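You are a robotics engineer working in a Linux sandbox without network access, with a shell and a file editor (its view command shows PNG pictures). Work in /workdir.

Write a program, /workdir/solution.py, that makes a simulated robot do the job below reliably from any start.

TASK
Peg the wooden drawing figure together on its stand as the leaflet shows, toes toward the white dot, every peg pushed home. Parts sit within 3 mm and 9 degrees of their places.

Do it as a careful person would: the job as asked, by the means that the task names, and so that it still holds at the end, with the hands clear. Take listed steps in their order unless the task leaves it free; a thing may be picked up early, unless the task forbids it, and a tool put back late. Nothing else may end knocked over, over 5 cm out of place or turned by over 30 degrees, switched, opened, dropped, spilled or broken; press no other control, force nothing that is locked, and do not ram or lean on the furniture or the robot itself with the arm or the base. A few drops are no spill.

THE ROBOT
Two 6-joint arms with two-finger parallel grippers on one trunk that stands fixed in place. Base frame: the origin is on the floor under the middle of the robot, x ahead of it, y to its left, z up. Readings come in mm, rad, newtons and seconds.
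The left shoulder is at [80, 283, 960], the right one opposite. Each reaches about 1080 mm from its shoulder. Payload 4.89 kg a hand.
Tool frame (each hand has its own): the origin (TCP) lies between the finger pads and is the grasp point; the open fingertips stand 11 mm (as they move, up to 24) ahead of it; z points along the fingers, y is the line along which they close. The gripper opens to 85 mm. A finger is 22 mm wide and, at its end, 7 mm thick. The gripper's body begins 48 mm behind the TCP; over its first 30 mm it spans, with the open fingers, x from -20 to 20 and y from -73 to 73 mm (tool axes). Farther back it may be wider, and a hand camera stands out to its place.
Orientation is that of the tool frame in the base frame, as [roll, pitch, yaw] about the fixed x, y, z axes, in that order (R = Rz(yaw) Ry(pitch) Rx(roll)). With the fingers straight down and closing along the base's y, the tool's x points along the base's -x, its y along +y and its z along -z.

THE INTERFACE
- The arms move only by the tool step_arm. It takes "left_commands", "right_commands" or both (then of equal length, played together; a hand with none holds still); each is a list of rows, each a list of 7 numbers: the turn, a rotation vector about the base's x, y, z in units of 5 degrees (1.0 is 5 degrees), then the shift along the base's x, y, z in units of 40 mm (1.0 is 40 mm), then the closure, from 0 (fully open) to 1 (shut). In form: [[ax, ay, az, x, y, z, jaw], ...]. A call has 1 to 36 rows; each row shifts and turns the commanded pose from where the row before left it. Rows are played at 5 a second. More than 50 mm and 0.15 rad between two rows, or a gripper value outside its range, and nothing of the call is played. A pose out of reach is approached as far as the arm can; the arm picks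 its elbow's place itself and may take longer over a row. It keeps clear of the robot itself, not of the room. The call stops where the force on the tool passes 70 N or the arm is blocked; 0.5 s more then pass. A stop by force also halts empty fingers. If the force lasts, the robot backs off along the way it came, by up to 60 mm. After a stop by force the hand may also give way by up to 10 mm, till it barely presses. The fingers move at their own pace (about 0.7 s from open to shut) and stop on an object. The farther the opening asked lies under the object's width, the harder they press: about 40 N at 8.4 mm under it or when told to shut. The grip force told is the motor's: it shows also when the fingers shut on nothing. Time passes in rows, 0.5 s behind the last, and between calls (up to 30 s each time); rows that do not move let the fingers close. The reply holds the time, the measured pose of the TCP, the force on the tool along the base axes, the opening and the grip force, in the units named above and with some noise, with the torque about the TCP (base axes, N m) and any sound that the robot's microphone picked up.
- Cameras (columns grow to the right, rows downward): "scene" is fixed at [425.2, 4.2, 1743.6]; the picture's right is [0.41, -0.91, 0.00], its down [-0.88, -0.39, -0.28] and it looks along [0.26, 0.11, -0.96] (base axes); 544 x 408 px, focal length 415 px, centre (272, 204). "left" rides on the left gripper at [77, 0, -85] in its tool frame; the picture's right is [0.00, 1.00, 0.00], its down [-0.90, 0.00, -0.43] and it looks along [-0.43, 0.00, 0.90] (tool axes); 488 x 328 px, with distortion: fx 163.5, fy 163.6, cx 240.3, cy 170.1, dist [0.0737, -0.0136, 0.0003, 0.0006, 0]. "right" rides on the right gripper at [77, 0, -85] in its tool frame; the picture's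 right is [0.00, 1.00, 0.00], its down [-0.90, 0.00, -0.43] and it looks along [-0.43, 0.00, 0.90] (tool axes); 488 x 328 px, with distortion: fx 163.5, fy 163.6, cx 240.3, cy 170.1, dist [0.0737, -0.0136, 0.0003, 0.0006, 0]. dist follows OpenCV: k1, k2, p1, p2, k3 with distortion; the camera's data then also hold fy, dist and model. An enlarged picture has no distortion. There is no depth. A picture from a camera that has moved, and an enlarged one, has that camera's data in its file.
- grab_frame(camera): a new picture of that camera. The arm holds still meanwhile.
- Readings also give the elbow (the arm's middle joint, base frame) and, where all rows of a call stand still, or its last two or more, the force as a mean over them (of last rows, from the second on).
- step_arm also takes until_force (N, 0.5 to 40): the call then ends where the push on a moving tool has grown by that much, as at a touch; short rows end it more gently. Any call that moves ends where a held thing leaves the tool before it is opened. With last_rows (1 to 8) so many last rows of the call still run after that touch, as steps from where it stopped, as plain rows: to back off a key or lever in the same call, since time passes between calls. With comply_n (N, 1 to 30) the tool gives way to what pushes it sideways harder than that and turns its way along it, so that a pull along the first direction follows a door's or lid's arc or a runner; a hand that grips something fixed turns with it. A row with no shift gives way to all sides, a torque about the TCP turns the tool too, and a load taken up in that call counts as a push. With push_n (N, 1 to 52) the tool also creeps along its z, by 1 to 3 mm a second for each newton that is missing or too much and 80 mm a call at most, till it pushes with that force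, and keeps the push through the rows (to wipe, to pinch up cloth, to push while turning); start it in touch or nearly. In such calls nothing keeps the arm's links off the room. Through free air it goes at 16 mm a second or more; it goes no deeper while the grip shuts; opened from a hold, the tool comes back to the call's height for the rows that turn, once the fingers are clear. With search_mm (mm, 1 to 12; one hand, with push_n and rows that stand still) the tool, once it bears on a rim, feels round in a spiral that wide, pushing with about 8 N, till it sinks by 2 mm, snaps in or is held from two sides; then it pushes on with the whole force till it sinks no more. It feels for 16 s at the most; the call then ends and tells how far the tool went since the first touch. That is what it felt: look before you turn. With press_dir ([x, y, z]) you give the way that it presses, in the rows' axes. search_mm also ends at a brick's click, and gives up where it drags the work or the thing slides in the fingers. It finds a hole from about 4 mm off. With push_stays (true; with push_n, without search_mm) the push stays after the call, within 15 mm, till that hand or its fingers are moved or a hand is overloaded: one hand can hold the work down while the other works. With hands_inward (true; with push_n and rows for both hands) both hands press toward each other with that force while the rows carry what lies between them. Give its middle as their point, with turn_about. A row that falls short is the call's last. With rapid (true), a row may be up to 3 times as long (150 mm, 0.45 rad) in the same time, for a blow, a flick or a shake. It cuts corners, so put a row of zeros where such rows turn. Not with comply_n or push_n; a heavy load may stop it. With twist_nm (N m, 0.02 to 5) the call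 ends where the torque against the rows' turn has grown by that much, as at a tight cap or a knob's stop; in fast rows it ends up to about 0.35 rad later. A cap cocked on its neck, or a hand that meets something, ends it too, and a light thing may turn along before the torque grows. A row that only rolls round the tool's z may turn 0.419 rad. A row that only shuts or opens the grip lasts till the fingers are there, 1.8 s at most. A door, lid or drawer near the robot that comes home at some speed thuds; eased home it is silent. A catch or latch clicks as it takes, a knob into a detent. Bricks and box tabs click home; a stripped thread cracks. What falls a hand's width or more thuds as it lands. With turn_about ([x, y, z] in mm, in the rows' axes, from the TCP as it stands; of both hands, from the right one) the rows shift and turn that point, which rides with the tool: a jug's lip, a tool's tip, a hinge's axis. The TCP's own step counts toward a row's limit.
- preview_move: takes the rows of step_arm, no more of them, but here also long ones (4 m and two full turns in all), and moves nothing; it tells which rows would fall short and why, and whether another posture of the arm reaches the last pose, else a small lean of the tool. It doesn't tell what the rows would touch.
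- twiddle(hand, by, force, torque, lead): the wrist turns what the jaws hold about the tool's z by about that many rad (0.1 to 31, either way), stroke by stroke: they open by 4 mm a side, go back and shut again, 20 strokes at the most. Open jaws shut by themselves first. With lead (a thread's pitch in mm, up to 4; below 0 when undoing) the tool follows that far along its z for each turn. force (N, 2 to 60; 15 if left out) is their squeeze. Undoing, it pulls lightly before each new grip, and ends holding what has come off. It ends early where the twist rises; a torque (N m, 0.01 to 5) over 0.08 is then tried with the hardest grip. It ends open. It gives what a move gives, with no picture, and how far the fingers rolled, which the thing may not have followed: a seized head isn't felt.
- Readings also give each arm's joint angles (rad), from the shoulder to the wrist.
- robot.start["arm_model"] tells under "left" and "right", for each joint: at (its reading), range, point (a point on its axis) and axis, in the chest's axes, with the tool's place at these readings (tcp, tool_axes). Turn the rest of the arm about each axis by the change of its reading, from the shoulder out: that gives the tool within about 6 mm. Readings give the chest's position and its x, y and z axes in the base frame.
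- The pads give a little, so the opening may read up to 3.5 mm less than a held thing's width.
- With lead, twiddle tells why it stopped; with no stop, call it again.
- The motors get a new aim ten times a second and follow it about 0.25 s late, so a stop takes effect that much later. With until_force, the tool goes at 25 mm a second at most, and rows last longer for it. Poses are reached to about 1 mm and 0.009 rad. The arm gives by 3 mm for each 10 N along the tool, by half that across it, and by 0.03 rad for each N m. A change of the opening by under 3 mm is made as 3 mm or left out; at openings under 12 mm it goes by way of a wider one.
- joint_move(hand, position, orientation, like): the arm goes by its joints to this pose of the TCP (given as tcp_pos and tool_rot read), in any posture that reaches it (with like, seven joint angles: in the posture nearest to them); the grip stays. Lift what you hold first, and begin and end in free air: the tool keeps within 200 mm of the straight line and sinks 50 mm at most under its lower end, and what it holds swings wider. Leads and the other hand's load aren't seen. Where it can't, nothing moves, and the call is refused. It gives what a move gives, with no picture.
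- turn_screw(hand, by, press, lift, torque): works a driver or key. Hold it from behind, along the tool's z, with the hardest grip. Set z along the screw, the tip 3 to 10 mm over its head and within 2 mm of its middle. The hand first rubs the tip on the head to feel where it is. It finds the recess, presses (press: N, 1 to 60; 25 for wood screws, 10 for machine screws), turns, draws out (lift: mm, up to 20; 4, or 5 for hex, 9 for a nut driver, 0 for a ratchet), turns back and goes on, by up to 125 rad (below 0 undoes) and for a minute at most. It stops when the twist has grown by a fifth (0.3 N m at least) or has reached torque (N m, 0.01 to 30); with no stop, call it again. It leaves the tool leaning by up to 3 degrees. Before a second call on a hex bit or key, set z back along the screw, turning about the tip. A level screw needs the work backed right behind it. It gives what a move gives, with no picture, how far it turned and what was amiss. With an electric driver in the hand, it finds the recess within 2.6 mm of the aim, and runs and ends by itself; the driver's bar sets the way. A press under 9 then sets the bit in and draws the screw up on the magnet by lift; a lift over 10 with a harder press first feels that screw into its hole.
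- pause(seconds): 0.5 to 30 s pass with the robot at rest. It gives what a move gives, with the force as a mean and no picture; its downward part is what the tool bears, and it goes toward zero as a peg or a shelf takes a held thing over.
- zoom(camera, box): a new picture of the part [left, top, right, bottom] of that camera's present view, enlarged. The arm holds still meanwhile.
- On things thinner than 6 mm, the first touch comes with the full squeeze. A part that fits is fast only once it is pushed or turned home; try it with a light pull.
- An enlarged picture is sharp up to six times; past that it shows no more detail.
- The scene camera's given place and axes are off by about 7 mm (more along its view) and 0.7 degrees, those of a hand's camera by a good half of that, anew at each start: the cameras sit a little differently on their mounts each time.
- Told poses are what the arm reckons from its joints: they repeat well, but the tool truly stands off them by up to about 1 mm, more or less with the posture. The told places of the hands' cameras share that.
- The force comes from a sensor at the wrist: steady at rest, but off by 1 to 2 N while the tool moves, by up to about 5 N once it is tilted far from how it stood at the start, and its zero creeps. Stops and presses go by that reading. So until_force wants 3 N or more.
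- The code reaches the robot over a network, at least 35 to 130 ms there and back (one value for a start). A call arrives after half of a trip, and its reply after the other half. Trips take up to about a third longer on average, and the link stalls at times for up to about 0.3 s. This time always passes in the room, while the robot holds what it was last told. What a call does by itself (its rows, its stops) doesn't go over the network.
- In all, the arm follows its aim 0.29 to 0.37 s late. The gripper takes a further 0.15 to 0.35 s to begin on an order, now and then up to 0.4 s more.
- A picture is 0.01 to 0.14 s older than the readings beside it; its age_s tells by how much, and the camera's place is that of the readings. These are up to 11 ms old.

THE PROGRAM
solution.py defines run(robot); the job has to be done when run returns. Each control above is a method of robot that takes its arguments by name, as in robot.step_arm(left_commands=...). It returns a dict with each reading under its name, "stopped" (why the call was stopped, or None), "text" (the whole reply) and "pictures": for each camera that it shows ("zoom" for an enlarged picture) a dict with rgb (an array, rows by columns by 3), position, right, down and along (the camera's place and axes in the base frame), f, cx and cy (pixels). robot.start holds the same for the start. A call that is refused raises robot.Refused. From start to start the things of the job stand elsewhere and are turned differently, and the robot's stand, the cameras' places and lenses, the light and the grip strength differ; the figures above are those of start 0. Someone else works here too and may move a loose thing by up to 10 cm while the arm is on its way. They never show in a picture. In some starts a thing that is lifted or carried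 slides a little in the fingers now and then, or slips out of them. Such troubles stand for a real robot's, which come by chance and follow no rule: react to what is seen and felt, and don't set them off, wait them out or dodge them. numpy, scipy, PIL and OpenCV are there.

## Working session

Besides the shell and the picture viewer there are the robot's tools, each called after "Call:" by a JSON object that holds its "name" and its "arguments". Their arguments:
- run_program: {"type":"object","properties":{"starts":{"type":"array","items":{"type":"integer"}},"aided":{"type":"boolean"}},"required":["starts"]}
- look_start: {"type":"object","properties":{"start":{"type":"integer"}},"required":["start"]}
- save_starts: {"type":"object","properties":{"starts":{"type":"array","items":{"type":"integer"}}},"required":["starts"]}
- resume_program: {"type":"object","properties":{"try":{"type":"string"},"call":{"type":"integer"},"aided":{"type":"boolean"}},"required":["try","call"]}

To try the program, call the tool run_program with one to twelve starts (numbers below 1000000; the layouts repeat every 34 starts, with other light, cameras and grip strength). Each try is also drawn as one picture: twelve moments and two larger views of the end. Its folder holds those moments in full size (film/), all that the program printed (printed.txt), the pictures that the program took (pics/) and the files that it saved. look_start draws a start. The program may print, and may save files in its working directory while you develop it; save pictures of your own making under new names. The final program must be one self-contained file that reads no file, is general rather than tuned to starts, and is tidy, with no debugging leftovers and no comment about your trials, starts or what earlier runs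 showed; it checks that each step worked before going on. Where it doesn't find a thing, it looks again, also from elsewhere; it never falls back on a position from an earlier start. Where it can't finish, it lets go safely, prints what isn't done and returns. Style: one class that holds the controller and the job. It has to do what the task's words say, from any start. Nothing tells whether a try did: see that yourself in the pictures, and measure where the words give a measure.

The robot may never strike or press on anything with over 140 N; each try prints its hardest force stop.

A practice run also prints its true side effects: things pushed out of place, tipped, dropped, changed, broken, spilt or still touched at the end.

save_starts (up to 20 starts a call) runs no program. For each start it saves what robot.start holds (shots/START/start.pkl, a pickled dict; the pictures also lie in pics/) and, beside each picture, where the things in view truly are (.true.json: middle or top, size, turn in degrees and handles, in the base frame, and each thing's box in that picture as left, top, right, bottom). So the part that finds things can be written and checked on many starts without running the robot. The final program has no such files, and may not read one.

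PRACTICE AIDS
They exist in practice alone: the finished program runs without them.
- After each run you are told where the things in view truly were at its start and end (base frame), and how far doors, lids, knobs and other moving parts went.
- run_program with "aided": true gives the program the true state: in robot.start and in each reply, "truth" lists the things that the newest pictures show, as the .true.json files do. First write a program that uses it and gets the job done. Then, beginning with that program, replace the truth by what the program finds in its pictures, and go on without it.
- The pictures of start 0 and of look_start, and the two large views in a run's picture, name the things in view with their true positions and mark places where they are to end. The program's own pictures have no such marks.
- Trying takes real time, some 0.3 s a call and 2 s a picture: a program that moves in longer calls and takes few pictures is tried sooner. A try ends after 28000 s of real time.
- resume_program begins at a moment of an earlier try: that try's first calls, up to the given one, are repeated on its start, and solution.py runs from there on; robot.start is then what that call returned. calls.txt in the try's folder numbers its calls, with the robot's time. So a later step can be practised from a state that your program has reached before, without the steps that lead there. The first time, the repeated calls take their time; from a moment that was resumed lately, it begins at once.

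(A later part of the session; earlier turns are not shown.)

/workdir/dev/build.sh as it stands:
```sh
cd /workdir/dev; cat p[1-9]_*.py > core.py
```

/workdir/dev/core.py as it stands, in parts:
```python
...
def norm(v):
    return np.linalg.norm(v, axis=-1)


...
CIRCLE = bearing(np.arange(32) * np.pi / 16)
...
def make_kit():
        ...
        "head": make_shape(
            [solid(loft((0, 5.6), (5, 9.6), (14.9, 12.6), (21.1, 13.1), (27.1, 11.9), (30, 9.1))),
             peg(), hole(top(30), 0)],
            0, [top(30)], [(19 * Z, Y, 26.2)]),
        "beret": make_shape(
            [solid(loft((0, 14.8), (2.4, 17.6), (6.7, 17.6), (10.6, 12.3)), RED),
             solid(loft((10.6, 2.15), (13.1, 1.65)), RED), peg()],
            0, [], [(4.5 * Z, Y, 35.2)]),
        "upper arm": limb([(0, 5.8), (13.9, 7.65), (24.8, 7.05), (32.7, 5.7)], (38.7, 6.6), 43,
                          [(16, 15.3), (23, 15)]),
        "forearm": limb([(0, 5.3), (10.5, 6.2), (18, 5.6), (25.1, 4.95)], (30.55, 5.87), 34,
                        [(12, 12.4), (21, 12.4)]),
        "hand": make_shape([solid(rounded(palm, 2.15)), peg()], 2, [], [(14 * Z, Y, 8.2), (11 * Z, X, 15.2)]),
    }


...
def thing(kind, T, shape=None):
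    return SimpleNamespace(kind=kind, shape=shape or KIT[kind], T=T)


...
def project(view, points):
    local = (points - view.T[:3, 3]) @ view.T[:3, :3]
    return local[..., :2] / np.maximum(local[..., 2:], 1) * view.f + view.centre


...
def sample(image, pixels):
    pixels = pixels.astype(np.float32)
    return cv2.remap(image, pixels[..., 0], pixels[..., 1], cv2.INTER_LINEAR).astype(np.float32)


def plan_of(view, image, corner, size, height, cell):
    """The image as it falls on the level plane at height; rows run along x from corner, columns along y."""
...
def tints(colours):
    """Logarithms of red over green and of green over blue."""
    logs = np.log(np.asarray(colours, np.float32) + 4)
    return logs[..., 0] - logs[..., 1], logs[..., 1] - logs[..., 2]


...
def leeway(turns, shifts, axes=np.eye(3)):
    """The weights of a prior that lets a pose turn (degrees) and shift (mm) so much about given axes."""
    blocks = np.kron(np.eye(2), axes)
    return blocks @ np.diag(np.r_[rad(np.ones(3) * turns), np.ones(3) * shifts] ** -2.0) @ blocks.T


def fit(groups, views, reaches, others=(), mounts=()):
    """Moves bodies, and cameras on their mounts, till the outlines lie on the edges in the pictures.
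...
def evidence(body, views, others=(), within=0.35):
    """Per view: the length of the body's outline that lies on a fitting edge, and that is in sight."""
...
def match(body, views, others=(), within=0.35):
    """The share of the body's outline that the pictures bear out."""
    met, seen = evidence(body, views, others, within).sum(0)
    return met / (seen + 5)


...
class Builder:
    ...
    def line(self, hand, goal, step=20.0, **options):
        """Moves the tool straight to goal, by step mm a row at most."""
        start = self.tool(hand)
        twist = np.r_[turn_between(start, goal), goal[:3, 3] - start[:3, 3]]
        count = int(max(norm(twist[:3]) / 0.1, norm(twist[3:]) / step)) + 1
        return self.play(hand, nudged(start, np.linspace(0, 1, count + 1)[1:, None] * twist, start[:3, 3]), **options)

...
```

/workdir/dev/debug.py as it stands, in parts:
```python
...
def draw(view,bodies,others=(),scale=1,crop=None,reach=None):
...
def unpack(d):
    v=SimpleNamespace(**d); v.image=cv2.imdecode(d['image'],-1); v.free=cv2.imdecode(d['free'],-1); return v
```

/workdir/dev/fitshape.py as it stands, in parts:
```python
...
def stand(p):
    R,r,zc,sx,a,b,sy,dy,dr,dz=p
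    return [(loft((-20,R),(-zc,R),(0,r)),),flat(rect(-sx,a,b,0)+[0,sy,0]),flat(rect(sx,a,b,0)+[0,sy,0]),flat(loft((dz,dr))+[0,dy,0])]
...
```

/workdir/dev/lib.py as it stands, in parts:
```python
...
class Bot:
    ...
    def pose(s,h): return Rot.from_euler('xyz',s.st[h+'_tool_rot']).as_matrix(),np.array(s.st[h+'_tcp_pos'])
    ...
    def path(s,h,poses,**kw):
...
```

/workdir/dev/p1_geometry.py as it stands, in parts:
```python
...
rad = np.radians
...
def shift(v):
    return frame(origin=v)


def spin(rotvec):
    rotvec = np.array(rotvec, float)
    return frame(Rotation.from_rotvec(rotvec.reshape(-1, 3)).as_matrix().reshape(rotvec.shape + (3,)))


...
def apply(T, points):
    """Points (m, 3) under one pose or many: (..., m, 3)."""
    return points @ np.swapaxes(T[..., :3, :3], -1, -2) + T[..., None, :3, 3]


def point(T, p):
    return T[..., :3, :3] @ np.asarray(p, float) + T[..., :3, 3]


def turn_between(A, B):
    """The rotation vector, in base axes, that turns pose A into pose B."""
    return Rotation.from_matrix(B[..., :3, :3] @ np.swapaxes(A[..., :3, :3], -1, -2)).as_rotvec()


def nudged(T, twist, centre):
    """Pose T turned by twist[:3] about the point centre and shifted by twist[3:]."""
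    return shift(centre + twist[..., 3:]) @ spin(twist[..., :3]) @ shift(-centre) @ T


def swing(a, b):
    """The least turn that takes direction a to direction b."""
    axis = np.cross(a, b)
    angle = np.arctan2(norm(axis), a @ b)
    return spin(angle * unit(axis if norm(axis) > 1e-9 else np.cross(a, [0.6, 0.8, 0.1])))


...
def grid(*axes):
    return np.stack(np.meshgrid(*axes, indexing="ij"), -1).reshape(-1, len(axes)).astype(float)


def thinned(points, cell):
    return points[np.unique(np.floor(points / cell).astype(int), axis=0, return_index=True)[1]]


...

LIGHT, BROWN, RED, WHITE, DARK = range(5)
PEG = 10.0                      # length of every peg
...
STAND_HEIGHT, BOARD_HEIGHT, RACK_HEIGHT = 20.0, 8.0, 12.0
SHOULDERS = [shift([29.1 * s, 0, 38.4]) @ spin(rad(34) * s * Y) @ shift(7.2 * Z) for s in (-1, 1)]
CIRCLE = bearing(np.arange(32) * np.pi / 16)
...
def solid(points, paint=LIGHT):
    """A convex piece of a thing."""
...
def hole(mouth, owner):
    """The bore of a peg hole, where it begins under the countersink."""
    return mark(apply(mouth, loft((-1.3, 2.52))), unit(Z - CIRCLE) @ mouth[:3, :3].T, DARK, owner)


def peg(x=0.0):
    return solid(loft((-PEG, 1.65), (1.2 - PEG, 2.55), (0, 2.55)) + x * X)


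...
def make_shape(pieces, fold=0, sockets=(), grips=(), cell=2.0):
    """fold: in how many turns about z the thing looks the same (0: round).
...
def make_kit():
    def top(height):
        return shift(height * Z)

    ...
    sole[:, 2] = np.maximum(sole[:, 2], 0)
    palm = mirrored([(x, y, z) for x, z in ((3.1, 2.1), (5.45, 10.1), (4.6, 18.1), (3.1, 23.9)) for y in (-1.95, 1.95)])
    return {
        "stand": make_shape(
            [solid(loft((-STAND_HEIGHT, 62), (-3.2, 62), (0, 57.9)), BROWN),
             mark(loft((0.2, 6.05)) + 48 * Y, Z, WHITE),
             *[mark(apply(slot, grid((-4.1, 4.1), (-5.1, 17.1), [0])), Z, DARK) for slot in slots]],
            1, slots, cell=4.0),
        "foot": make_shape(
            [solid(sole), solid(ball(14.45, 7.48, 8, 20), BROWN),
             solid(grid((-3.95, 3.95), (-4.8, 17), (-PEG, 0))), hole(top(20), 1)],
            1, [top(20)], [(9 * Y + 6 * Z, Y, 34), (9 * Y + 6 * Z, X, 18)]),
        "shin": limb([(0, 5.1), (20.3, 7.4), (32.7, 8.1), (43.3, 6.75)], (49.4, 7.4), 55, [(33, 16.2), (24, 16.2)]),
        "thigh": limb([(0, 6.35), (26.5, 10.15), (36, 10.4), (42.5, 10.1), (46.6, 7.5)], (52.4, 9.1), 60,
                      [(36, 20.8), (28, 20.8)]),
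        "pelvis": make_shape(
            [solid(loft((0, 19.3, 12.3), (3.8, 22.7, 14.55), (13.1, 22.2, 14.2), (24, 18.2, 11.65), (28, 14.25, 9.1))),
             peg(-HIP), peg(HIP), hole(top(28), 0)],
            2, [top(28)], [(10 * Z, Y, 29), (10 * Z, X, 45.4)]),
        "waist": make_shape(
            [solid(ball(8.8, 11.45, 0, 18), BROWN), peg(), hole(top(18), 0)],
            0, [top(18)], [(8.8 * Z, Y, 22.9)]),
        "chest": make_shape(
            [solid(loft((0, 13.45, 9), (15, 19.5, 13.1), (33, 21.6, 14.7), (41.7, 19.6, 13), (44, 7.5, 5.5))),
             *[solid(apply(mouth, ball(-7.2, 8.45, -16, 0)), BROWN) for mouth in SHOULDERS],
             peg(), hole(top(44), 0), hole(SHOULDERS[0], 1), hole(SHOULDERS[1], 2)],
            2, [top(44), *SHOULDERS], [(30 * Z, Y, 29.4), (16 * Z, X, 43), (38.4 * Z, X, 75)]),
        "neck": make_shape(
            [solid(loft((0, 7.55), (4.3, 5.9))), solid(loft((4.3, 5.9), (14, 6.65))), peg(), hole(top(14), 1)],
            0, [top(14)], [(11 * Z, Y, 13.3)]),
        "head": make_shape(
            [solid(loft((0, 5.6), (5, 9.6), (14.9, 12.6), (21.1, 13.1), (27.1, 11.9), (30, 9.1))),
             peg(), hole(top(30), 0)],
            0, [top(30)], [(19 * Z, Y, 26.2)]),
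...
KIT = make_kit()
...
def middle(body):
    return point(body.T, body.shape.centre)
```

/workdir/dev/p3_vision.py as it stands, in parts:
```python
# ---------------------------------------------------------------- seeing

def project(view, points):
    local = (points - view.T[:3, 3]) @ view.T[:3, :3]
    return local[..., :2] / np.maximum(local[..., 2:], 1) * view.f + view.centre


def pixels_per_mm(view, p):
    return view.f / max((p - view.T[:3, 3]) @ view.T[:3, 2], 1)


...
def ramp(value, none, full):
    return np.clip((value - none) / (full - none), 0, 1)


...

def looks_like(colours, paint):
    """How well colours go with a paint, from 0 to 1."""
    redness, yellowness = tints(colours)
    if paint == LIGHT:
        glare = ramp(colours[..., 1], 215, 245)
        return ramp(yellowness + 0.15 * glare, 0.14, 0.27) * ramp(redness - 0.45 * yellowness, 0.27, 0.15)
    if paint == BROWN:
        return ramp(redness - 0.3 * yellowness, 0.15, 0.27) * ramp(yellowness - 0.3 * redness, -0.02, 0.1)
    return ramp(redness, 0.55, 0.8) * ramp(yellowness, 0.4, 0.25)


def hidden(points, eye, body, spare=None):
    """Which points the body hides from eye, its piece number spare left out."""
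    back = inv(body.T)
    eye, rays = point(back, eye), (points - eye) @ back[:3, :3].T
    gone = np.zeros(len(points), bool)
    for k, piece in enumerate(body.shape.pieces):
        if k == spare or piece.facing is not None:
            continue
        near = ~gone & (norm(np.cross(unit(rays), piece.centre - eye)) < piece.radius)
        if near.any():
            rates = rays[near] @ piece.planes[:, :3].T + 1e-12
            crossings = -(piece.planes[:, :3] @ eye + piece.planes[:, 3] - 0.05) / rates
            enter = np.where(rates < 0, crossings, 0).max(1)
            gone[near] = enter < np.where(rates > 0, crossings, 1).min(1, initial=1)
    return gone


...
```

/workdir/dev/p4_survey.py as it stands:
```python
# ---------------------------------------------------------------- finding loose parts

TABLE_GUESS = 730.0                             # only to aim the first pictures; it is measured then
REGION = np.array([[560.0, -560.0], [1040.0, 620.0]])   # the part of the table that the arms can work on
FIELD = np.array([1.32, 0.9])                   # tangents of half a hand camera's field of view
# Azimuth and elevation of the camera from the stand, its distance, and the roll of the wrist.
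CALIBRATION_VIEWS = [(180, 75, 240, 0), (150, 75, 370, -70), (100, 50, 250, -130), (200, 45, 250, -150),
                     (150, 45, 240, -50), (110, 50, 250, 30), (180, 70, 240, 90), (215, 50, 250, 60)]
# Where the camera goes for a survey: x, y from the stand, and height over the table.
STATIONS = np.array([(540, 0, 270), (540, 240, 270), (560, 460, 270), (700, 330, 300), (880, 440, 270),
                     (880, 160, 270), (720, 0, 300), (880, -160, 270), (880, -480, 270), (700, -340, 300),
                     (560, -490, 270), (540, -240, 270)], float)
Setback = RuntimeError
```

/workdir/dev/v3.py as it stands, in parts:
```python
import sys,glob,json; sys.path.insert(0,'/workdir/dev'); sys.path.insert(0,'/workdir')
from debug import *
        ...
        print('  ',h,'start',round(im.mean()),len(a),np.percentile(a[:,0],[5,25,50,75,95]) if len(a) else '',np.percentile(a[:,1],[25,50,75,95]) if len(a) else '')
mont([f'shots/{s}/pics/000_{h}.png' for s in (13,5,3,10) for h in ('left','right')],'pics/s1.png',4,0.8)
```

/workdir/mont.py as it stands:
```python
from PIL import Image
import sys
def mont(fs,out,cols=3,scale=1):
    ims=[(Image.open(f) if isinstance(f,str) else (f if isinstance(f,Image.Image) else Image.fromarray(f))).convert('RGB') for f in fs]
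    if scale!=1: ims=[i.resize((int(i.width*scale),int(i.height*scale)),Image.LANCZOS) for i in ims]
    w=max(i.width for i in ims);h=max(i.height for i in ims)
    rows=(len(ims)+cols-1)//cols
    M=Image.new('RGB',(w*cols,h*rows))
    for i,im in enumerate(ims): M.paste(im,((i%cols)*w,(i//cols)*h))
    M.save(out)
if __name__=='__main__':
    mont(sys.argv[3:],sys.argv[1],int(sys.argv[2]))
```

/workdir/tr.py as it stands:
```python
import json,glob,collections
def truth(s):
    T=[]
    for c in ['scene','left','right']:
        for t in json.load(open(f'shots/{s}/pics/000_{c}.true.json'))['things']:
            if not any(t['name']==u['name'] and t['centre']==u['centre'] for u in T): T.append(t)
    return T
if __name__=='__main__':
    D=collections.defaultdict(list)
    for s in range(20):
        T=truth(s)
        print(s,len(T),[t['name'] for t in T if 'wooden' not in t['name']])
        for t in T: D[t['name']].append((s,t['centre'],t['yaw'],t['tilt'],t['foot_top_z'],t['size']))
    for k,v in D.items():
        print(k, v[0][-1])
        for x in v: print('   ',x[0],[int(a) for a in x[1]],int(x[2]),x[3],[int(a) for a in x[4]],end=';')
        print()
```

```bash
cd /workdir && cat > dev/data.py <<'E'
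import sys,glob,os; sys.path.insert(0,'/workdir/dev'); sys.path.insert(0,'/workdir')
from debug import *
from mont import mont
import tr
os.chdir('/workdir')
RUNS={5:'007',3:'008',7:'008',8:'008',9:'008',10:'008',**{s:'010' for s in (0,1,2,4,11,12,13,14,15,16,18,19)}}
def load(s):
    d=pickle.load(open(f'runs/{RUNS[s]}_start{s}/survey.pkl','rb'))
    return SimpleNamespace(views=[unpack(v) for v in d['views']],stand=thing('stand',d['stand']),table=d['table'],cal=d['cal'])
def kind_of(name): return {'waist ball':'waist','red beret':'beret','figure stand':'stand'}.get(name,name.replace('wooden ',''))
def true_parts(s): return [(kind_of(t['name']),np.array(t['centre'],float),t['yaw'],t['tilt']) for t in tr.truth(s)]
E
cat > dev/v4.py <<'E'
from data import *
S={k:[] for k in ('light','brown','red','mat','rack','table','green','stand')}
for s in RUNS:
    if RUNS[s]!='010': continue
    D=load(s); P=true_parts(s)
    shin=[p for p in P if p[0]=='shin']; o=np.array([shin[0][1][0],shin[0][1][1],0]) # left near shin
    for v in D.views:
        def take(name,pts):
            pts=np.array(pts,float); px=project(v,pts)[None]; ok=(sample(v.free,px)[0]>.99)&(norm(pts-v.T[:3,3])<480)
            S[name]+=list(sample(v.image,px)[0][ok])
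        for k,c,yaw,tilt in P:
            if tilt>3: continue
            J=np.random.normal(0,1.3,(6,3))
            if k in('shin','head','pelvis','chest','upper arm'): take('light',c+[0,0,3]+J*(1 if k in('shin','upper arm') else 3))
            if k=='shin': take('brown',c+[0,0,26]+J)
            if k=='waist': take('brown',c+[0,0,2]+J*2.5)
            if k=='beret': take('red',c+[0,0,4]+J*3)
        R=lambda n,lo,hi:o+np.random.uniform(lo,hi,(n,3))
        take('mat',R(15,[-60,-470,738],[240,-420,738])); take('rack',np.r_[R(10,[-12,-140,750],[12,0,750]),R(10,[-12,-620,750],[12,-480,750])])
        take('table',R(15,[-90,-850,730],[240,-720,730])); take('green',R(5,[290,-60,731],[340,20,731]))
        take('stand',D.stand.T[:3,3]+35*CIRCLE[::6])
pickle.dump(S,open('pics/colours.pkl','wb'))
ims=[]
col=dict(light=(255,255,0),brown=(255,128,0),red=(255,0,0),mat=(130,130,130),rack=(200,0,200),table=(0,200,255),green=(0,200,0),stand=(80,80,255))
for sat in (0,1):
    im=np.zeros((700,900,3),np.uint8)
    for x in np.arange(-.2,1.5,.1): cv2.line(im,(int(150+x*500),0),(int(150+x*500),700),(40,40,40)); cv2.putText(im,'%.1f'%x,(int(140+x*500),695),0,.4,(255,255,255))
    for y in np.arange(-.2,1.1,.1): cv2.line(im,(0,int(560-y*500)),(900,int(560-y*500)),(40,40,40)); cv2.putText(im,'%.1f'%y,(0,int(560-y*500)),0,.4,(255,255,255))
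    for k in ('table','stand','mat','green','rack','light','brown','red'):
        c=np.array(S[k]); c=c[(c.max(1)>245)==sat]; r,y=tints(c)
        for a,b in zip(r,y): cv2.circle(im,(int(150+a*500),int(560-b*500)),1,col[k],-1)
    ims.append(im)
mont(ims,'pics/s1.png',2)
for k in S: c=np.array(S[k]); print(k,len(c),np.percentile(c[:,1],[2,20,50,80,98]),(c.max(1)>245).mean().round(2))
E
python dev/v4.py
```

```text
light 2266 [ 53.3 117.  166.  227.  255. ] 0.23
brown 1148 [ 23.    66.    96.   127.   185.06] 0.03
red 286 [ 40.7  71.   85.  102.  155.6] 0.26
mat 1192 [ 23.82  68.    92.   111.   238.  ] 0.02
rack 1550 [ 40.    60.8   74.5   98.   161.02] 0.01
table 748 [106.88 168.   195.   215.   248.06] 0.3
green 119 [ 55.    85.   118.   143.4  247.08] 0.03
stand 409 [ 71.16  98.   118.   133.   233.88] 0.02
```

View /workdir/pics/s1.png

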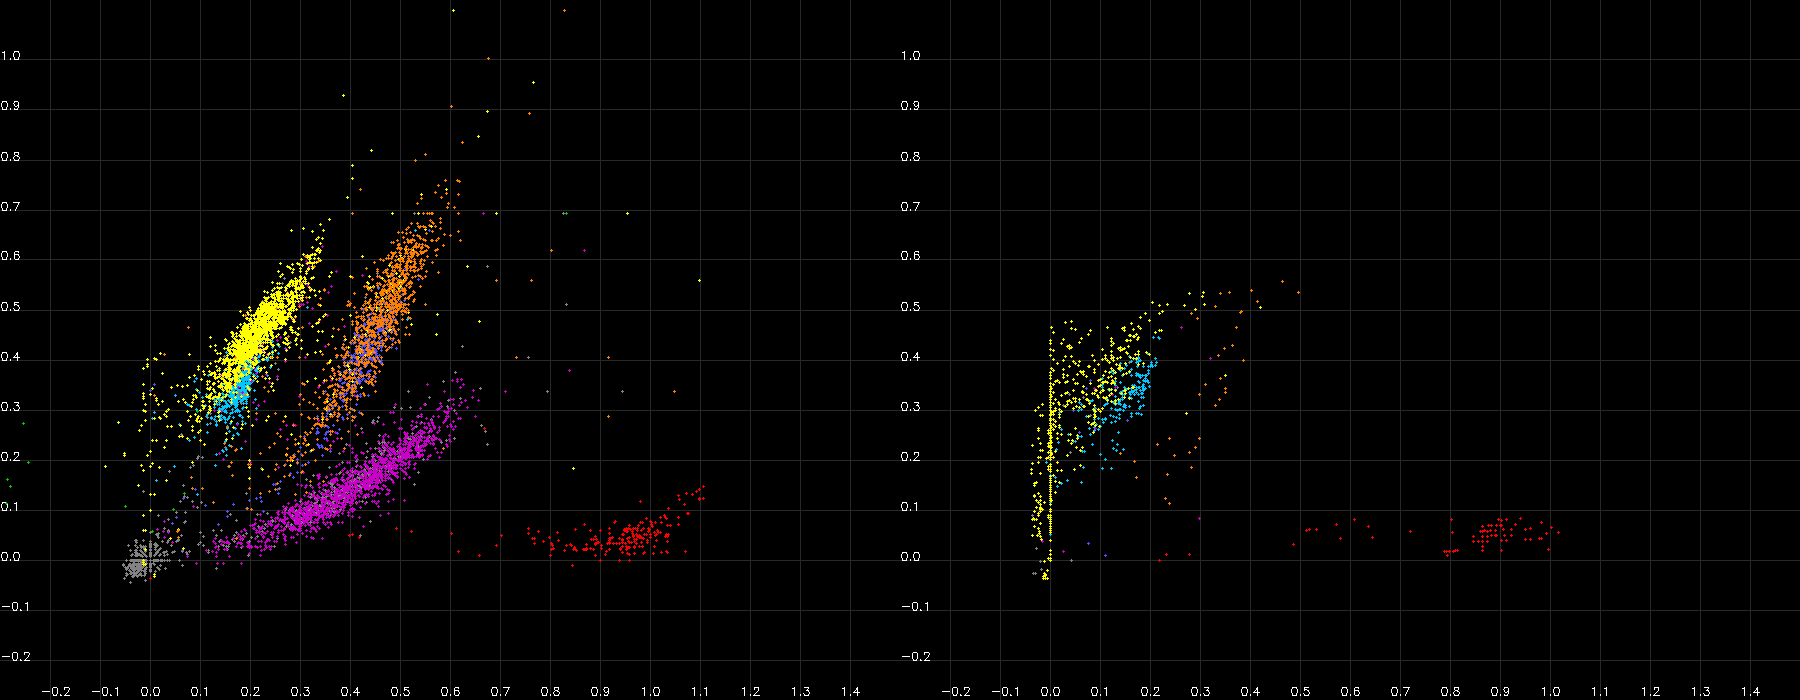

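```bash
cd /workdir && python - <<'E'
p='dev/p3_vision.py'; s=open(p).read()
a=s.index('def looks_like'); b=s.index('def hidden')
s=s[:a]+'''def looks_like(colours, paint):
    """How well colours go with a paint, from 0 to 1."""
    redness, yellowness = tints(colours)
    hue, chroma = np.degrees(np.arctan2(yellowness, redness)), np.hypot(redness, yellowness)
    low, high, vivid = HUES[paint]
    if paint == BROWN:
        high = high + 25 * ramp(colours[..., 0], 235, 250) * ramp(colours[..., 1], 235, 200)
    likeness = ramp(hue, low - 3, low + 3) * ramp(hue, high + 3, high - 3) * ramp(chroma, 0.6 * vivid, vivid)
    if paint == LIGHT:
        return np.maximum(likeness, 0.8 * ramp(colours[..., 1], 225, 245))
    return likeness


'''+s[b:]
s=s.replace('''# ---------------------------------------------------------------- seeing
''','''# ---------------------------------------------------------------- seeing

# For each paint: the range of its hue, in degrees of the plane of tints, and its least chroma.
HUES = {LIGHT: (54, 105, 0.25), BROWN: (33, 55, 0.28), RED: (-15, 9, 0.5), MAHOGANY: (9, 33, 0.17)}

''')
open(p,'w').write(s)
p='dev/p1_geometry.py'; s=open(p).read()
s=s.replace("LIGHT, BROWN, RED, WHITE, DARK = range(5)","LIGHT, BROWN, RED, MAHOGANY, WHITE, DARK = range(6)")
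open(p,'w').write(s)
E
sh dev/build.sh; cat > dev/v5.py <<'E'
from data import *
ims=[]
for s,c in [(1,(750,-377,739)),(11,(657,-52,759)),(11,(656,-197,750)),(16,(589,-395,739)),(16,(604,2,750)),(7,(589,110,738)),(8,(606,77,750)),(13,(907,-450,738))]:
    D=load(s); c=np.array(c,float)
    vs=[v for v in D.views if sample(v.free,project(v,c[None])[None])[0,0]>.9]
    vs.sort(key=lambda v:norm(v.T[:3,3]-c)); print(s,len(vs),[round(pixels_per_mm(v,c),1) for v in vs])
    r=[draw(v,[],crop=(c,50,200)) for v in vs[:8]]
    ims+=r+[np.zeros((200,200,3),np.uint8)]*(8-len(r))
mont(ims,'pics/s1.png',8)
E
python dev/v5.py
```

```text
1 8 [np.float64(2.1), np.float64(2.2), np.float64(1.5), np.float64(1.7), np.float64(1.2), np.float64(1.2), np.float64(1.1), np.float64(0.7)]
11 10 [np.float64(1.8), np.float64(2.0), np.float64(1.8), np.float64(1.7), np.float64(1.5), np.float64(1.3), np.float64(1.4), np.float64(1.1), np.float64(0.9), np.float64(1.0)]
11 8 [np.float64(2.3), np.float64(2.1), np.float64(1.8), np.float64(1.5), np.float64(1.5), np.float64(1.1), np.float64(1.0), np.float64(0.8)]
16 8 [np.float64(1.8), np.float64(2.3), np.float64(2.1), np.float64(1.7), np.float64(1.3), np.float64(1.5), np.float64(1.0), np.float64(0.9)]
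16 9 [np.float64(1.9), np.float64(2.2), np.float64(1.7), np.float64(2.1), np.float64(1.4), np.float64(1.6), np.float64(1.2), np.float64(1.4), np.float64(1.6)]
7 9 [np.float64(2.0), np.float64(2.2), np.float64(2.0), np.float64(1.4), np.float64(1.3), np.float64(1.4), np.float64(1.2), np.float64(1.4), np.float64(1.0)]
8 9 [np.float64(2.0), np.float64(2.2), np.float64(2.0), np.float64(1.5), np.float64(1.3), np.float64(1.3), np.float64(1.4), np.float64(1.2), np.float64(1.0)]
13 10 [np.float64(2.2), np.float64(1.4), np.float64(1.6), np.float64(1.3), np.float64(1.3), np.float64(1.5), np.float64(1.1), np.float64(0.9), np.float64(0.7), np.float64(0.7)]
```

View /workdir/pics/s1.png

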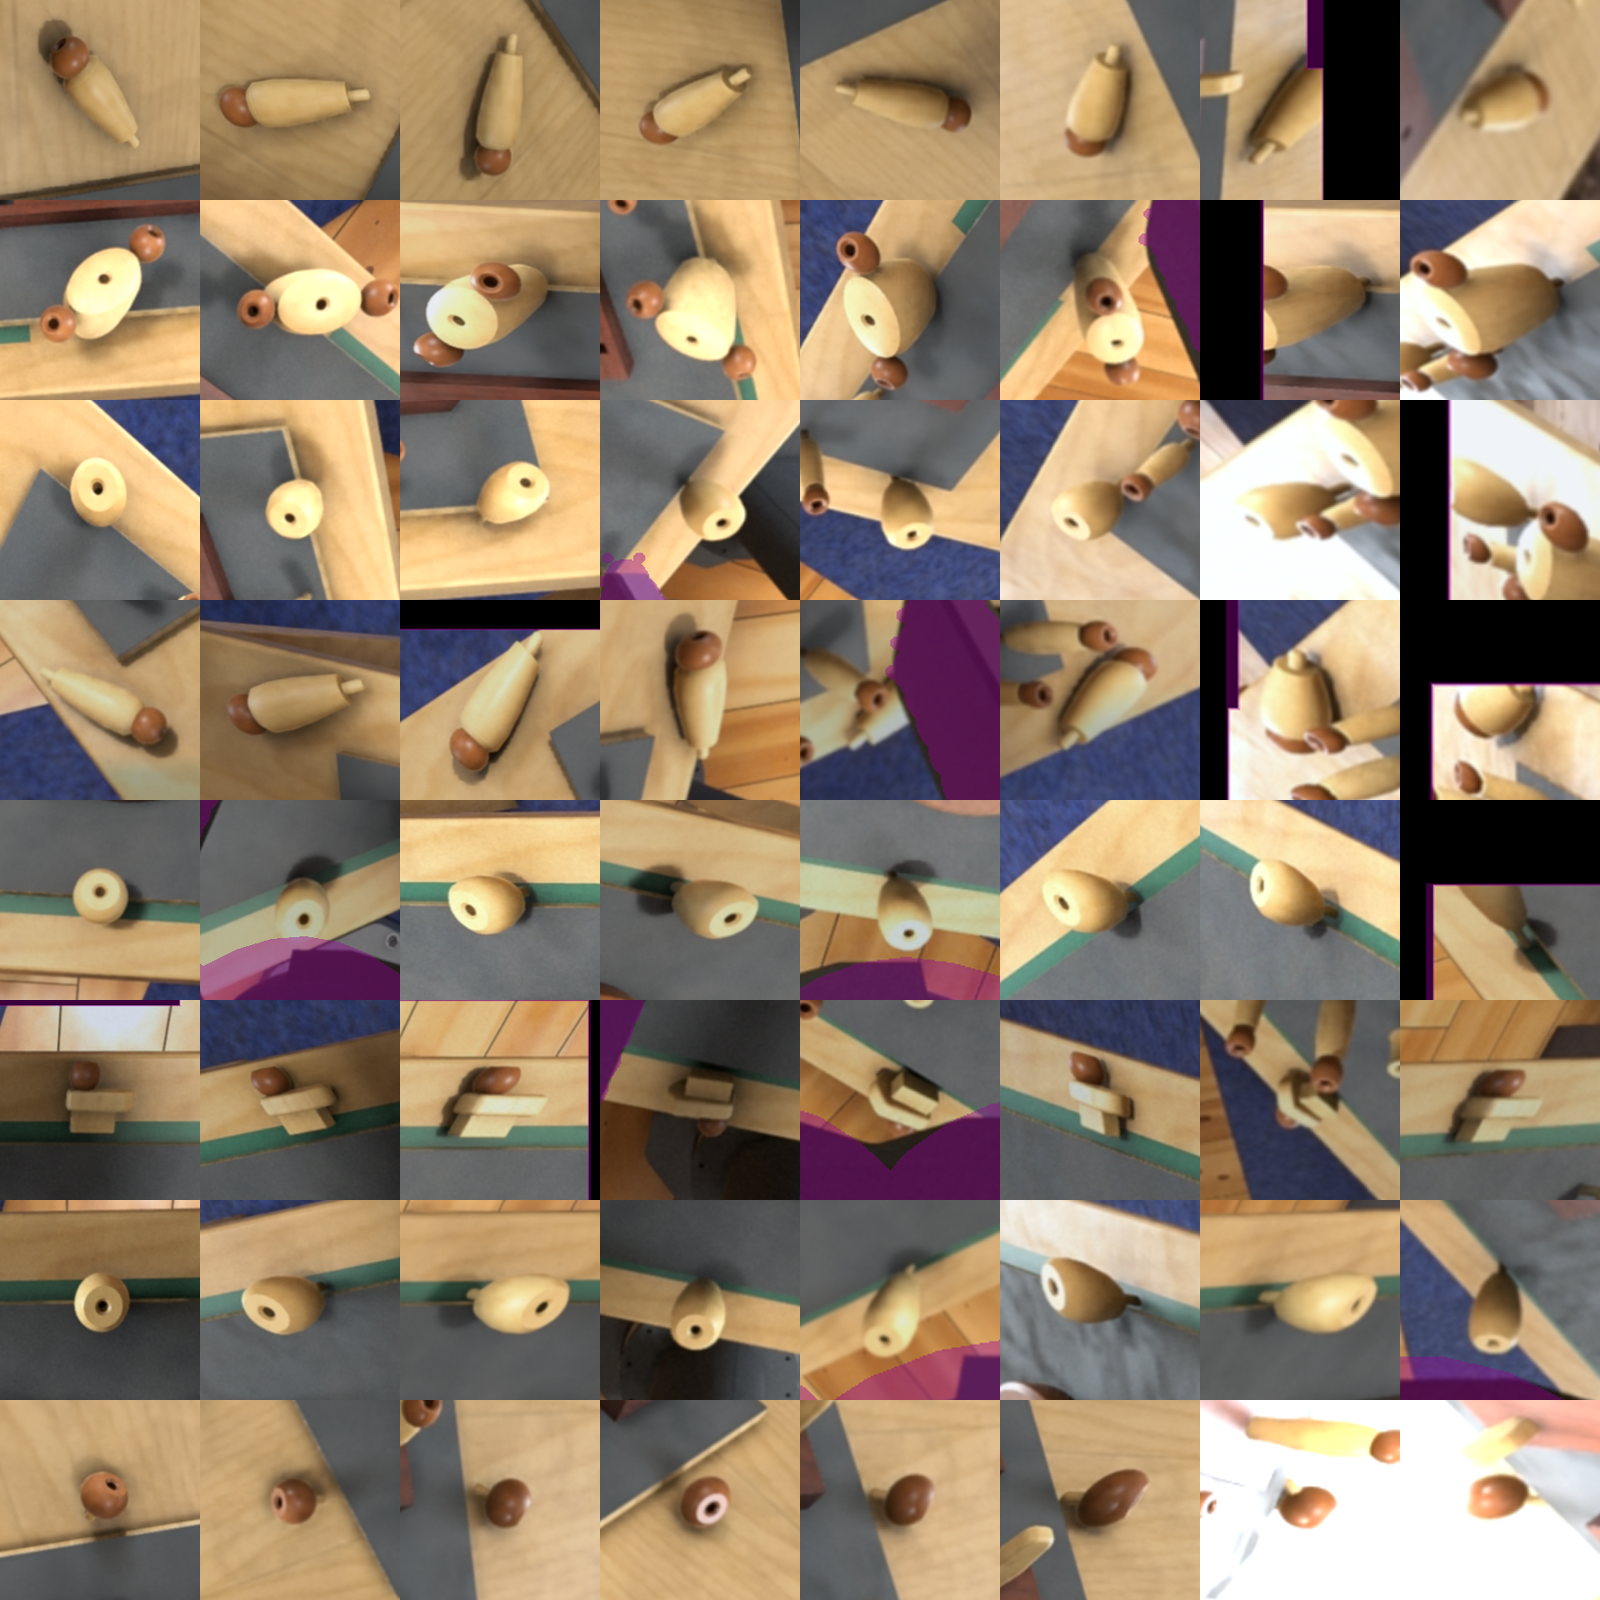

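```bash
cd /workdir && cat > dev/v6.py <<'E'
from data import *
import warnings; warnings.simplefilter('ignore')
for s in (0,4,16):
    D=load(s); sh=[p for p in true_parts(s) if p[0]=='shin']; cy=(sh[0][1][1]+sh[1][1][1])/2; cx=min(sh[0][1][0],sh[1][1][0])
    c=np.array([cx-130,cy-450]); size=(900,1800)
    for z in (750,738):
        P=[]
        for v in D.views:
            p=plan_of(v,v.image,c,size,z,.5).astype(np.float32); p[plan_of(v,v.free,c,size,z,.5)==0]=np.nan
            P.append(looks_like(p,MAHOGANY) if z==750 else np.where(np.isnan(p[...,0]),np.nan,np.hypot(*tints(p))<.15))
        m=(np.nanmean(P,0)>(.8 if z==750 else .6)).astype(np.uint8)
        m=cv2.morphologyEx(cv2.morphologyEx(m,cv2.MORPH_CLOSE,np.ones((7,7))),cv2.MORPH_OPEN,np.ones((21,21)))
        n,l,st,_=cv2.connectedComponentsWithStats(m)
        print(s,z,[(st[k,1]/2-130,(st[k,1]+st[k,3])/2-130,st[k,0]/2-450,(st[k,0]+st[k,2])/2-450) for k in range(1,n) if st[k,4]>8000].__repr__().replace('np.float64',''))
E
python dev/v6.py
```

```text
0 750 [((-24.0), (17.0), (-334.5), (-129.0)), ((-24.0), (16.5), (130.5), (300.0)), ((68.5), (112.5), (130.0), (342.5)), ((70.0), (113.0), (-337.0), (-128.5)), ((165.5), (207.5), (-317.5), (-128.0)), ((167.0), (208.0), (131.0), (217.0))]
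0 738 [((-79.0), (250.0), (-379.0), (381.0)), ((216.5), (249.5), (-377.0), (-148.5)), ((265.5), (320.0), (-191.5), (233.5))]
4 750 [((-23.5), (17.5), (129.5), (296.0)), ((-23.0), (17.0), (-340.0), (-209.0)), ((70.5), (112.5), (-295.5), (-130.0)), ((71.0), (113.5), (129.5), (341.0)), ((165.0), (207.0), (-336.5), (-236.0)), ((167.0), (207.0), (130.0), (188.5)), ((168.0), (207.0), (215.0), (340.0))]
4 738 [((-79.0), (250.5), (-379.0), (379.5)), ((127.5), (166.0), (216.5), (316.5)), ((160.5), (250.5), (272.0), (379.5)), ((264.5), (320.0), (-117.0), (318.0))]
16 750 [((-24.5), (16.5), (129.5), (227.0)), ((-24.0), (16.5), (233.0), (340.5)), ((70.5), (112.0), (-301.5), (-129.0)), ((70.0), (112.5), (129.0), (341.0)), ((165.5), (207.0), (-338.5), (-129.5)), ((166.0), (207.5), (129.5), (340.5))]
16 738 [((-80.0), (249.0), (-379.5), (380.0)), ((-65.5), (20.5), (413.0), (450.0)), ((193.0), (249.5), (172.5), (379.5)), ((265.0), (320.0), (-173.5), (253.5))]
```

```bash
cd /workdir && python - <<'E'
p='dev/p1_geometry.py'; s=open(p).read()
s=s.replace('''        "foot": make_shape(''','''        "rack": make_shape([solid(grid((-20, 20), (-105, 105), (-RACK_HEIGHT, 0)), MAHOGANY)], 2, cell=4.0),
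        "foot": make_shape(''')
s=s.replace('''SHOULDERS = ''','''BOARD = np.array([165.0, 380.0])                # half the size of the felt board
RACK_PLACES = grid((-89, 6, 101), (-235, 235), [RACK_HEIGHT])       # on the board
SHOULDERS = ''')
s=s.replace("(41.7, 19.6, 13), (44, 7.5, 5.5))","(42.3, 19.3, 13))").replace("peg(), hole(top(44), 0), hole(SHOULDERS[0]","peg(), hole(top(44), 0), hole(SHOULDERS[0]")
s=s.replace("(42.3, 19.3, 13))","(44, 18.6, 12.5))")
open(p,'w').write(s)
p='dev/p4_survey.py'; s=open(p).read()
s=s[:s.index('Setback = ')]+'''CELL = 2.0                                      # size of the cells in which space is carved
Setback = RuntimeError


def layer(view, image):
    """A picture of half the size with what is free to see, as a weight, in one more channel."""
    image = np.dstack([image * view.free[..., None], view.free]).astype(np.float32)
    small = (255 * cv2.pyrDown(image)).astype(np.uint8)
    return SimpleNamespace(T=view.T, f=view.f / 2, centre=view.centre / 2, image=small)


def mean_plan(layers, region, height):
    """The mean of the layers on a level plane, where enough of them show it."""
    size = ((region[1] - region[0]) / CELL).astype(int)
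    total = sum(plan_of(one, one.image, region[0], size, height, CELL).astype(np.float32) for one in layers) / 255
    return total[..., :-1] / np.maximum(total[..., -1:], 2.5)


def opened(mask, width):
    return cv2.morphologyEx(mask.astype(np.uint8), cv2.MORPH_OPEN, np.ones((int(width / CELL) | 1,) * 2)) > 0


def find_board(views, region, table):
    """The pose of the felt board's top, found by the racks on it, and these racks."""
    height = table + BOARD_HEIGHT
    plan = mean_plan([layer(view, looks_like(view.image, MAHOGANY)[..., None]) for view in views],
                     region, height + RACK_HEIGHT)[..., 0]
    plan = cv2.blur(plan, (5, 5)) - 0.4
    tops = (RACK_PLACES[:, None] + grid(np.linspace(-18, 18, 5), np.linspace(-103, 103, 24), [0])).reshape(-1, 3)
    best = (0, None)
    for turn in spin(rad(np.arange(-20, 21))[:, None] * Z):
        kernel = np.zeros((401, 401), np.float32)
        kernel[tuple((apply(turn, tops)[:, :2] / CELL + 200.5).astype(int).T)] = 1 / len(tops)
        score = cv2.filter2D(plan, -1, kernel, borderType=cv2.BORDER_CONSTANT)
        if score.max() > best[0]:
            place = region[0] + CELL * np.array(np.unravel_index(score.argmax(), score.shape))
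            best = (score.max(), shift(np.append(place, height)) @ turn)
    if best[0] < 0.2:
        raise Setback("the board was not found")
    racks = [thing("rack", best[1] @ shift(place)) for place in RACK_PLACES]
    fit([(racks, leeway([0.01, 0.01, 2], [4, 4, 0.1]))], views, (4, 2, 1))
    return racks[0].T @ shift(-RACK_PLACES[0]), racks


def on_board(board, points, margin=0.0):
    return (np.abs((points - board[:3, 3]) @ board[:3, :2]) < BOARD + margin).all(-1)


def ground(board, points, margin=0.0):
    """The height of the table, the board or the rack that lies under each point."""
    local = (points - board[:3, 3]) @ board[:3, :2]
    on_rack = (np.abs(local[..., None, :] - RACK_PLACES[:, :2]) < KIT["rack"].corners[:, :2].max(0) + margin).all(-1)
    return board[2, 3] + RACK_HEIGHT * on_rack.any(-1) - BOARD_HEIGHT * ~on_board(board, points, margin)


def find_clutter(views, board):
    """Points on what else stands round the board: the leaflet behind it, and low things beside it."""
    table = board[2, 3] - BOARD_HEIGHT
    region = board[:2, 3] + np.array([[-BOARD[0], -BOARD[1] - 150], [BOARD[0] + 170, BOARD[1] + 200]])
    layers = []
    for view in views:
        redness, yellowness = tints(view.image)
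        exposed = SimpleNamespace(**{**vars(view), "free": view.free * (view.image.min(2) < 245)})
        layers.append(layer(exposed, np.dstack([(yellowness > 0.17) & (yellowness < 0.62) | (redness < -0.12)])))
    spots = grid(*[low + CELL * np.arange(int((high - low) / CELL)) for low, high in region.T], [table])
    odd = mean_plan(layers, region, table)[..., 0] < 0.4
    odd = opened(odd & ~on_board(board, spots, 4).reshape(odd.shape), 44)
    spots = thinned(spots[odd.ravel()], 9)
    behind = (spots - board[:3, 3]) @ board[:3, :2]
    behind = (behind[:, 0] > BOARD[0]) & (np.abs(behind[:, 1]) < BOARD[1] - 30)
    front = spots[behind]
    front = front[front[:, 0] < [front[np.abs(front[:, 1] - y) < 9, 0].min() + 12 for y in front[:, 1]]]
    wall = front[:, None] + np.arange(0, 340, 10)[:, None] * [LEAFLET_LEAN, 0, 1]
    heaps = spots[~behind][:, None] + np.arange(10, 70, 15)[:, None] * Z
    return np.concatenate([wall.reshape(-1, 3), heaps.reshape(-1, 3)]), spots


def foreground(view, board):
    """How much each pixel looks like a part's light wood, brown wood or red felt, as a layer.

    Beside the board, where the table has the parts' colour, light wood counts only near an edge.
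    """
    maps = np.dstack([looks_like(view.image, paint) for paint in (LIGHT, BROWN, RED)])
    sigma = pixels_per_mm(view, board[:3, 3]) * 0.4 + 0.6
    smooth = cv2.GaussianBlur(np.log(view.image[..., 1:] + np.float32(10)), (0, 0), sigma)
    steep = np.hypot(*[cv2.Sobel(smooth, -1, k, 1 - k) for k in (0, 1)]).max(2) / 8
    busy = cv2.morphologyEx(ramp(steep, 0.008, 0.02), cv2.MORPH_CLOSE, cv2.getStructuringElement(2, (21, 21)))
    rim = project(view, apply(board, grid(*[np.linspace(3 - half, half - 3, 30) for half in BOARD], [0])))
    cv2.fillConvexPoly(busy, cv2.convexHull(rim.clip(-2e4, 2e4).astype(np.int32)), 1)
    maps[..., 0] *= busy
    return layer(view, maps)


def carve(views, region, board):
    """For each cell over the region and each paint of the parts, how sure it is to be filled: 0 to 255."""
    layers = [foreground(view, board) for view in views]
    slices = []
    for height in board[2, 3] - BOARD_HEIGHT + np.arange(0, 96, CELL):
        paints = mean_plan(layers, region, height)
        filled = paints.sum(-1, keepdims=True)
        slices.append((255 * ramp(filled, 0.5, 0.85) * ramp(paints, 0.1, 0.4)).astype(np.uint8))
    return SimpleNamespace(cells=np.stack(slices, 2), origin=np.append(region[0], board[2, 3] - BOARD_HEIGHT))


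def cell_index(space, points):
    return tuple(np.moveaxis(((points - space.origin) / CELL + 0.5).astype(int).clip(
        0, np.array(space.cells.shape[:3]) - 1), -1, 0))


def fill(space, shape, poses):
    """The share of the shape that lies in cells of the right paint, at each pose."""
    step = len(shape.core) // 130 | 1
    return space.cells[cell_index(space, apply(poses, shape.core[::step])) + (shape.paints[::step],)].mean(-1) / 255


def proposals(space, kinds, board):
    """Parts at rest that would fit into the carved space."""
    columns = np.argwhere(space.cells.max((2, 3)) > 128)
    spots = np.c_[space.origin[:2] + CELL * columns, np.zeros(len(columns))]
    spots[:, 2] = ground(board, spots)
    racked = spots[:, 2] > board[2, 3] + 1
    found = []
    for kind in kinds:
        shape = KIT[kind]
        for way, up in enumerate(shape.rests):
            lying = swing(up, Z) @ shift(-shape.centre)
            lying = shift(-apply(lying, shape.corners)[:, 2].min() * Z) @ lying
            places = np.r_[spots, spots[racked] - (PEG if up[2] > 0.99 else RACK_HEIGHT) * Z]
            places = places[space.cells[cell_index(space, places + point(lying, shape.centre))].max(-1) > 128]
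            count = 1 if shape.fold == 0 and abs(up[2]) > 0.99 else int(np.clip(shape.radius, 12, 40))
            full = np.pi if shape.fold == 2 and abs(up[2]) > 0.99 else 2 * np.pi
            turns = spin(np.linspace(0, full, count, endpoint=False)[:, None] * Z) @ lying
            fills = np.stack([fill(space, shape, shift(places) @ turn) for turn in turns], 1)
            place, turn = np.nonzero(fills > 0.5)
            order = np.argsort(-fills[place, turn])
            taken = []
            for p, t in zip(place[order], turn[order]):
                if not any(norm(places[p] - places[q]) < 9 and min((t - u) % count, (u - t) % count) <= count / 7
                           for q, u in taken):
                    taken.append((p, t))
                    found.append(thing(kind, shift(places[p]) @ turns[t]))
    return found


def settle(space, part, random):
    """Shakes the part's pose into the carved space."""
    for size in (1, 1, 0.7, 0.5, 0.3):
        twists = random.normal(0, size, (80, 6)) * np.repeat([3 / part.shape.radius, 1.5], 3)
        fills = fill(space, part.shape, nudged(part.T, twists, middle(part)))
        part.T = nudged(part.T, twists[np.argsort(fills)[-10:]].mean(0), middle(part))


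def nearest_views(views, p, count):
    showing = [view for view in views if sample(view.free, project(view, p[None])[None])[0, 0] > 0.5]
    return sorted(showing, key=lambda view: norm(view.T[:3, 3] - p) ** 2 / (view.T[2, 3] - p[2]) / view.f)[:count]


def find_parts(views, region, wanted, known, board, clutter, random):
    """The wanted kinds of part (a list with repeats) that the views show in the region, next to the known."""
    space = carve(views, region, board)
    for body in known:
        space.cells[cell_index(space, (apply(body.T, body.shape.core)[:, None] + SPREAD).reshape(-1, 3))] = 0
    space.cells[cell_index(space, (clutter[:, None] + 2 * grid(*[range(-3, 4)] * 2, [0])).reshape(-1, 3))[:2]] = 0
    options, found, misses = proposals(space, sorted(set(wanted)), board), [], 0

    def worth(part):
        return (fill(space, part.shape, part.T) - 0.45) * part.shape.volume ** 0.5

    def best_of(kind):
        return sorted((part for part in found if part.kind == kind), key=lambda part: -part.match)[:wanted.count(kind)]

    while misses < 12 + len(wanted):
        options = sorted((part for part in options if worth(part) > 0), key=worth, reverse=True)
        chosen = [part for kind in set(wanted) for part in best_of(kind)]
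        if not options or len(chosen) == len(wanted) and min(part.match for part in chosen) > 0.7:
            break
        centre = middle(options[0])
        rivals = [part for part in options if norm(middle(part) - centre) < 12]
        options = [part for part in options if norm(middle(part) - centre) >= 12]
        close, scores = nearest_views(views, centre, 7), []
        rivals = [part for k, part in enumerate(rivals) if sum(one.kind == part.kind for one in rivals[:k]) < 5][:12]
        shaken = [thing(part.kind, part.T) for part in rivals[:3]]
        for part in shaken:
            settle(space, part, random)
        for part in rivals + shaken:
            fit([([part], leeway(15, 5))], close[:5], (3, 2, 1.2), known + found)
            met, seen = evidence(part, close, known + found, 0.6).sum(0)
            scores.append(met - 1.2 * (seen - met))
        part = (rivals + shaken)[np.argmax(scores)]
        fit([([part], leeway(15, 5))], close, (2, 1.5, 1, 0.7), known + found)
        part.match = match(part, close, known + found, 0.6)
        if part.match < 0.5:
            misses += 1
            continue
        found.append(part)
        space.cells[cell_index(space, (apply(part.T, part.shape.core)[:, None] + SPREAD).reshape(-1, 3))] = 0
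    return [part for kind in sorted(set(wanted)) for part in best_of(kind)], found


'''
s=s.replace("Setback = ","SPREAD = grid(*[(-2.5, 0, 2.5)] * 3)\nLEAFLET_LEAN = 0.15\nSetback = ",1)
open(p,'w').write(s)
E
sh dev/build.sh; cat > dev/v7.py <<'E'
from data import *
print({k:[np.round(np.degrees(np.arccos(u[2]))) .item() for u in KIT[k].rests] for k in KIT})
ims=[]
for s in map(int,sys.argv[1:]):
    D=load(s); t=time.time(); y=D.stand.T[1,3]; region=np.array([[560,y-540],[1030,y+470]])
    board,racks=find_board(D.views,region,D.table); t1=time.time()
    furn,spots=find_clutter(D.views,board); t2=time.time()
    space=carve(D.views,region,board); t3=time.time()
    print(s,board[:3,3],np.degrees(turn_between(np.eye(4),board))[2].round(2),np.mean([match(r,D.views,racks,.7) for r in racks]).round(2),len(furn),np.diff([t,t1,t2,t3]))
    im=np.clip(space.cells[:,:,1:].sum(2)/10,0,255).astype(np.uint8); im=np.dstack([im.max(2),np.maximum(im[...,0],im[...,1]//2),im[...,0]])
    i=cell_index(space,spots); im[i[0],i[1]]=(0,0,255)
    ims.append(im[::-1,::-1])
mont(ims,'pics/s1.png',2,1.8)
E
python dev/v7.py 1 11 16 13 7 8 5 14
```

```text
{'stand': [0.0, 180.0, 90.0, 90.0, 90.0, 90.0, 90.0, 90.0, 90.0, 90.0, 90.0, 90.0, 90.0, 90.0, 90.0], 'rack': [0.0, 180.0, 90.0, 90.0], 'foot': [88.0, 88.0, 143.0, 143.0, 150.0, 90.0, 0.0, 49.0, 90.0], 'shin': [87.0, 180.0, 0.0], 'thigh': [88.0, 180.0, 0.0], 'pelvis': [103.0, 180.0, 59.0, 0.0], 'waist': [180.0, 66.0, 86.0, 107.0, 128.0, 0.0], 'chest': [85.0, 166.0, 0.0], 'neck': [94.0, 180.0, 0.0], 'head': [73.0, 180.0, 134.0, 0.0], 'beret': [180.0, 37.0, 0.0, 90.0], 'upper arm': [92.0, 180.0, 0.0], 'forearm': [91.0, 180.0, 0.0], 'hand': [90.0, 96.0, 75.0, 180.0, 0.0]}
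1 [774.53  49.62 738.32] -0.0 0.69 5346 [0.65 0.36 2.6 ]
11 [824.53 149.77 738.24] 0.03 0.65 5434 [0.65 0.37 2.63]
16 [775.02  -0.18 738.39] -0.03 0.75 2684 [0.68 0.41 2.8 ]
13 [824.6  -49.76 737.94] 0.03 0.73 4064 [0.67 0.37 2.6 ]
7 [774.41  98.94 737.95] -0.13 0.45 5140 [0.63 0.35 2.29]
8 [774.81  -0.79 738.3 ] -0.02 0.5 4844 [0.61 0.33 2.28]
5 [774.23  -0.08 738.71] 0.02 0.64 5012 [0.61 0.33 2.83]
14 [824.95 -49.27 739.2 ] 0.01 0.45 3578 [0.83 0.43 3.4 ]
```

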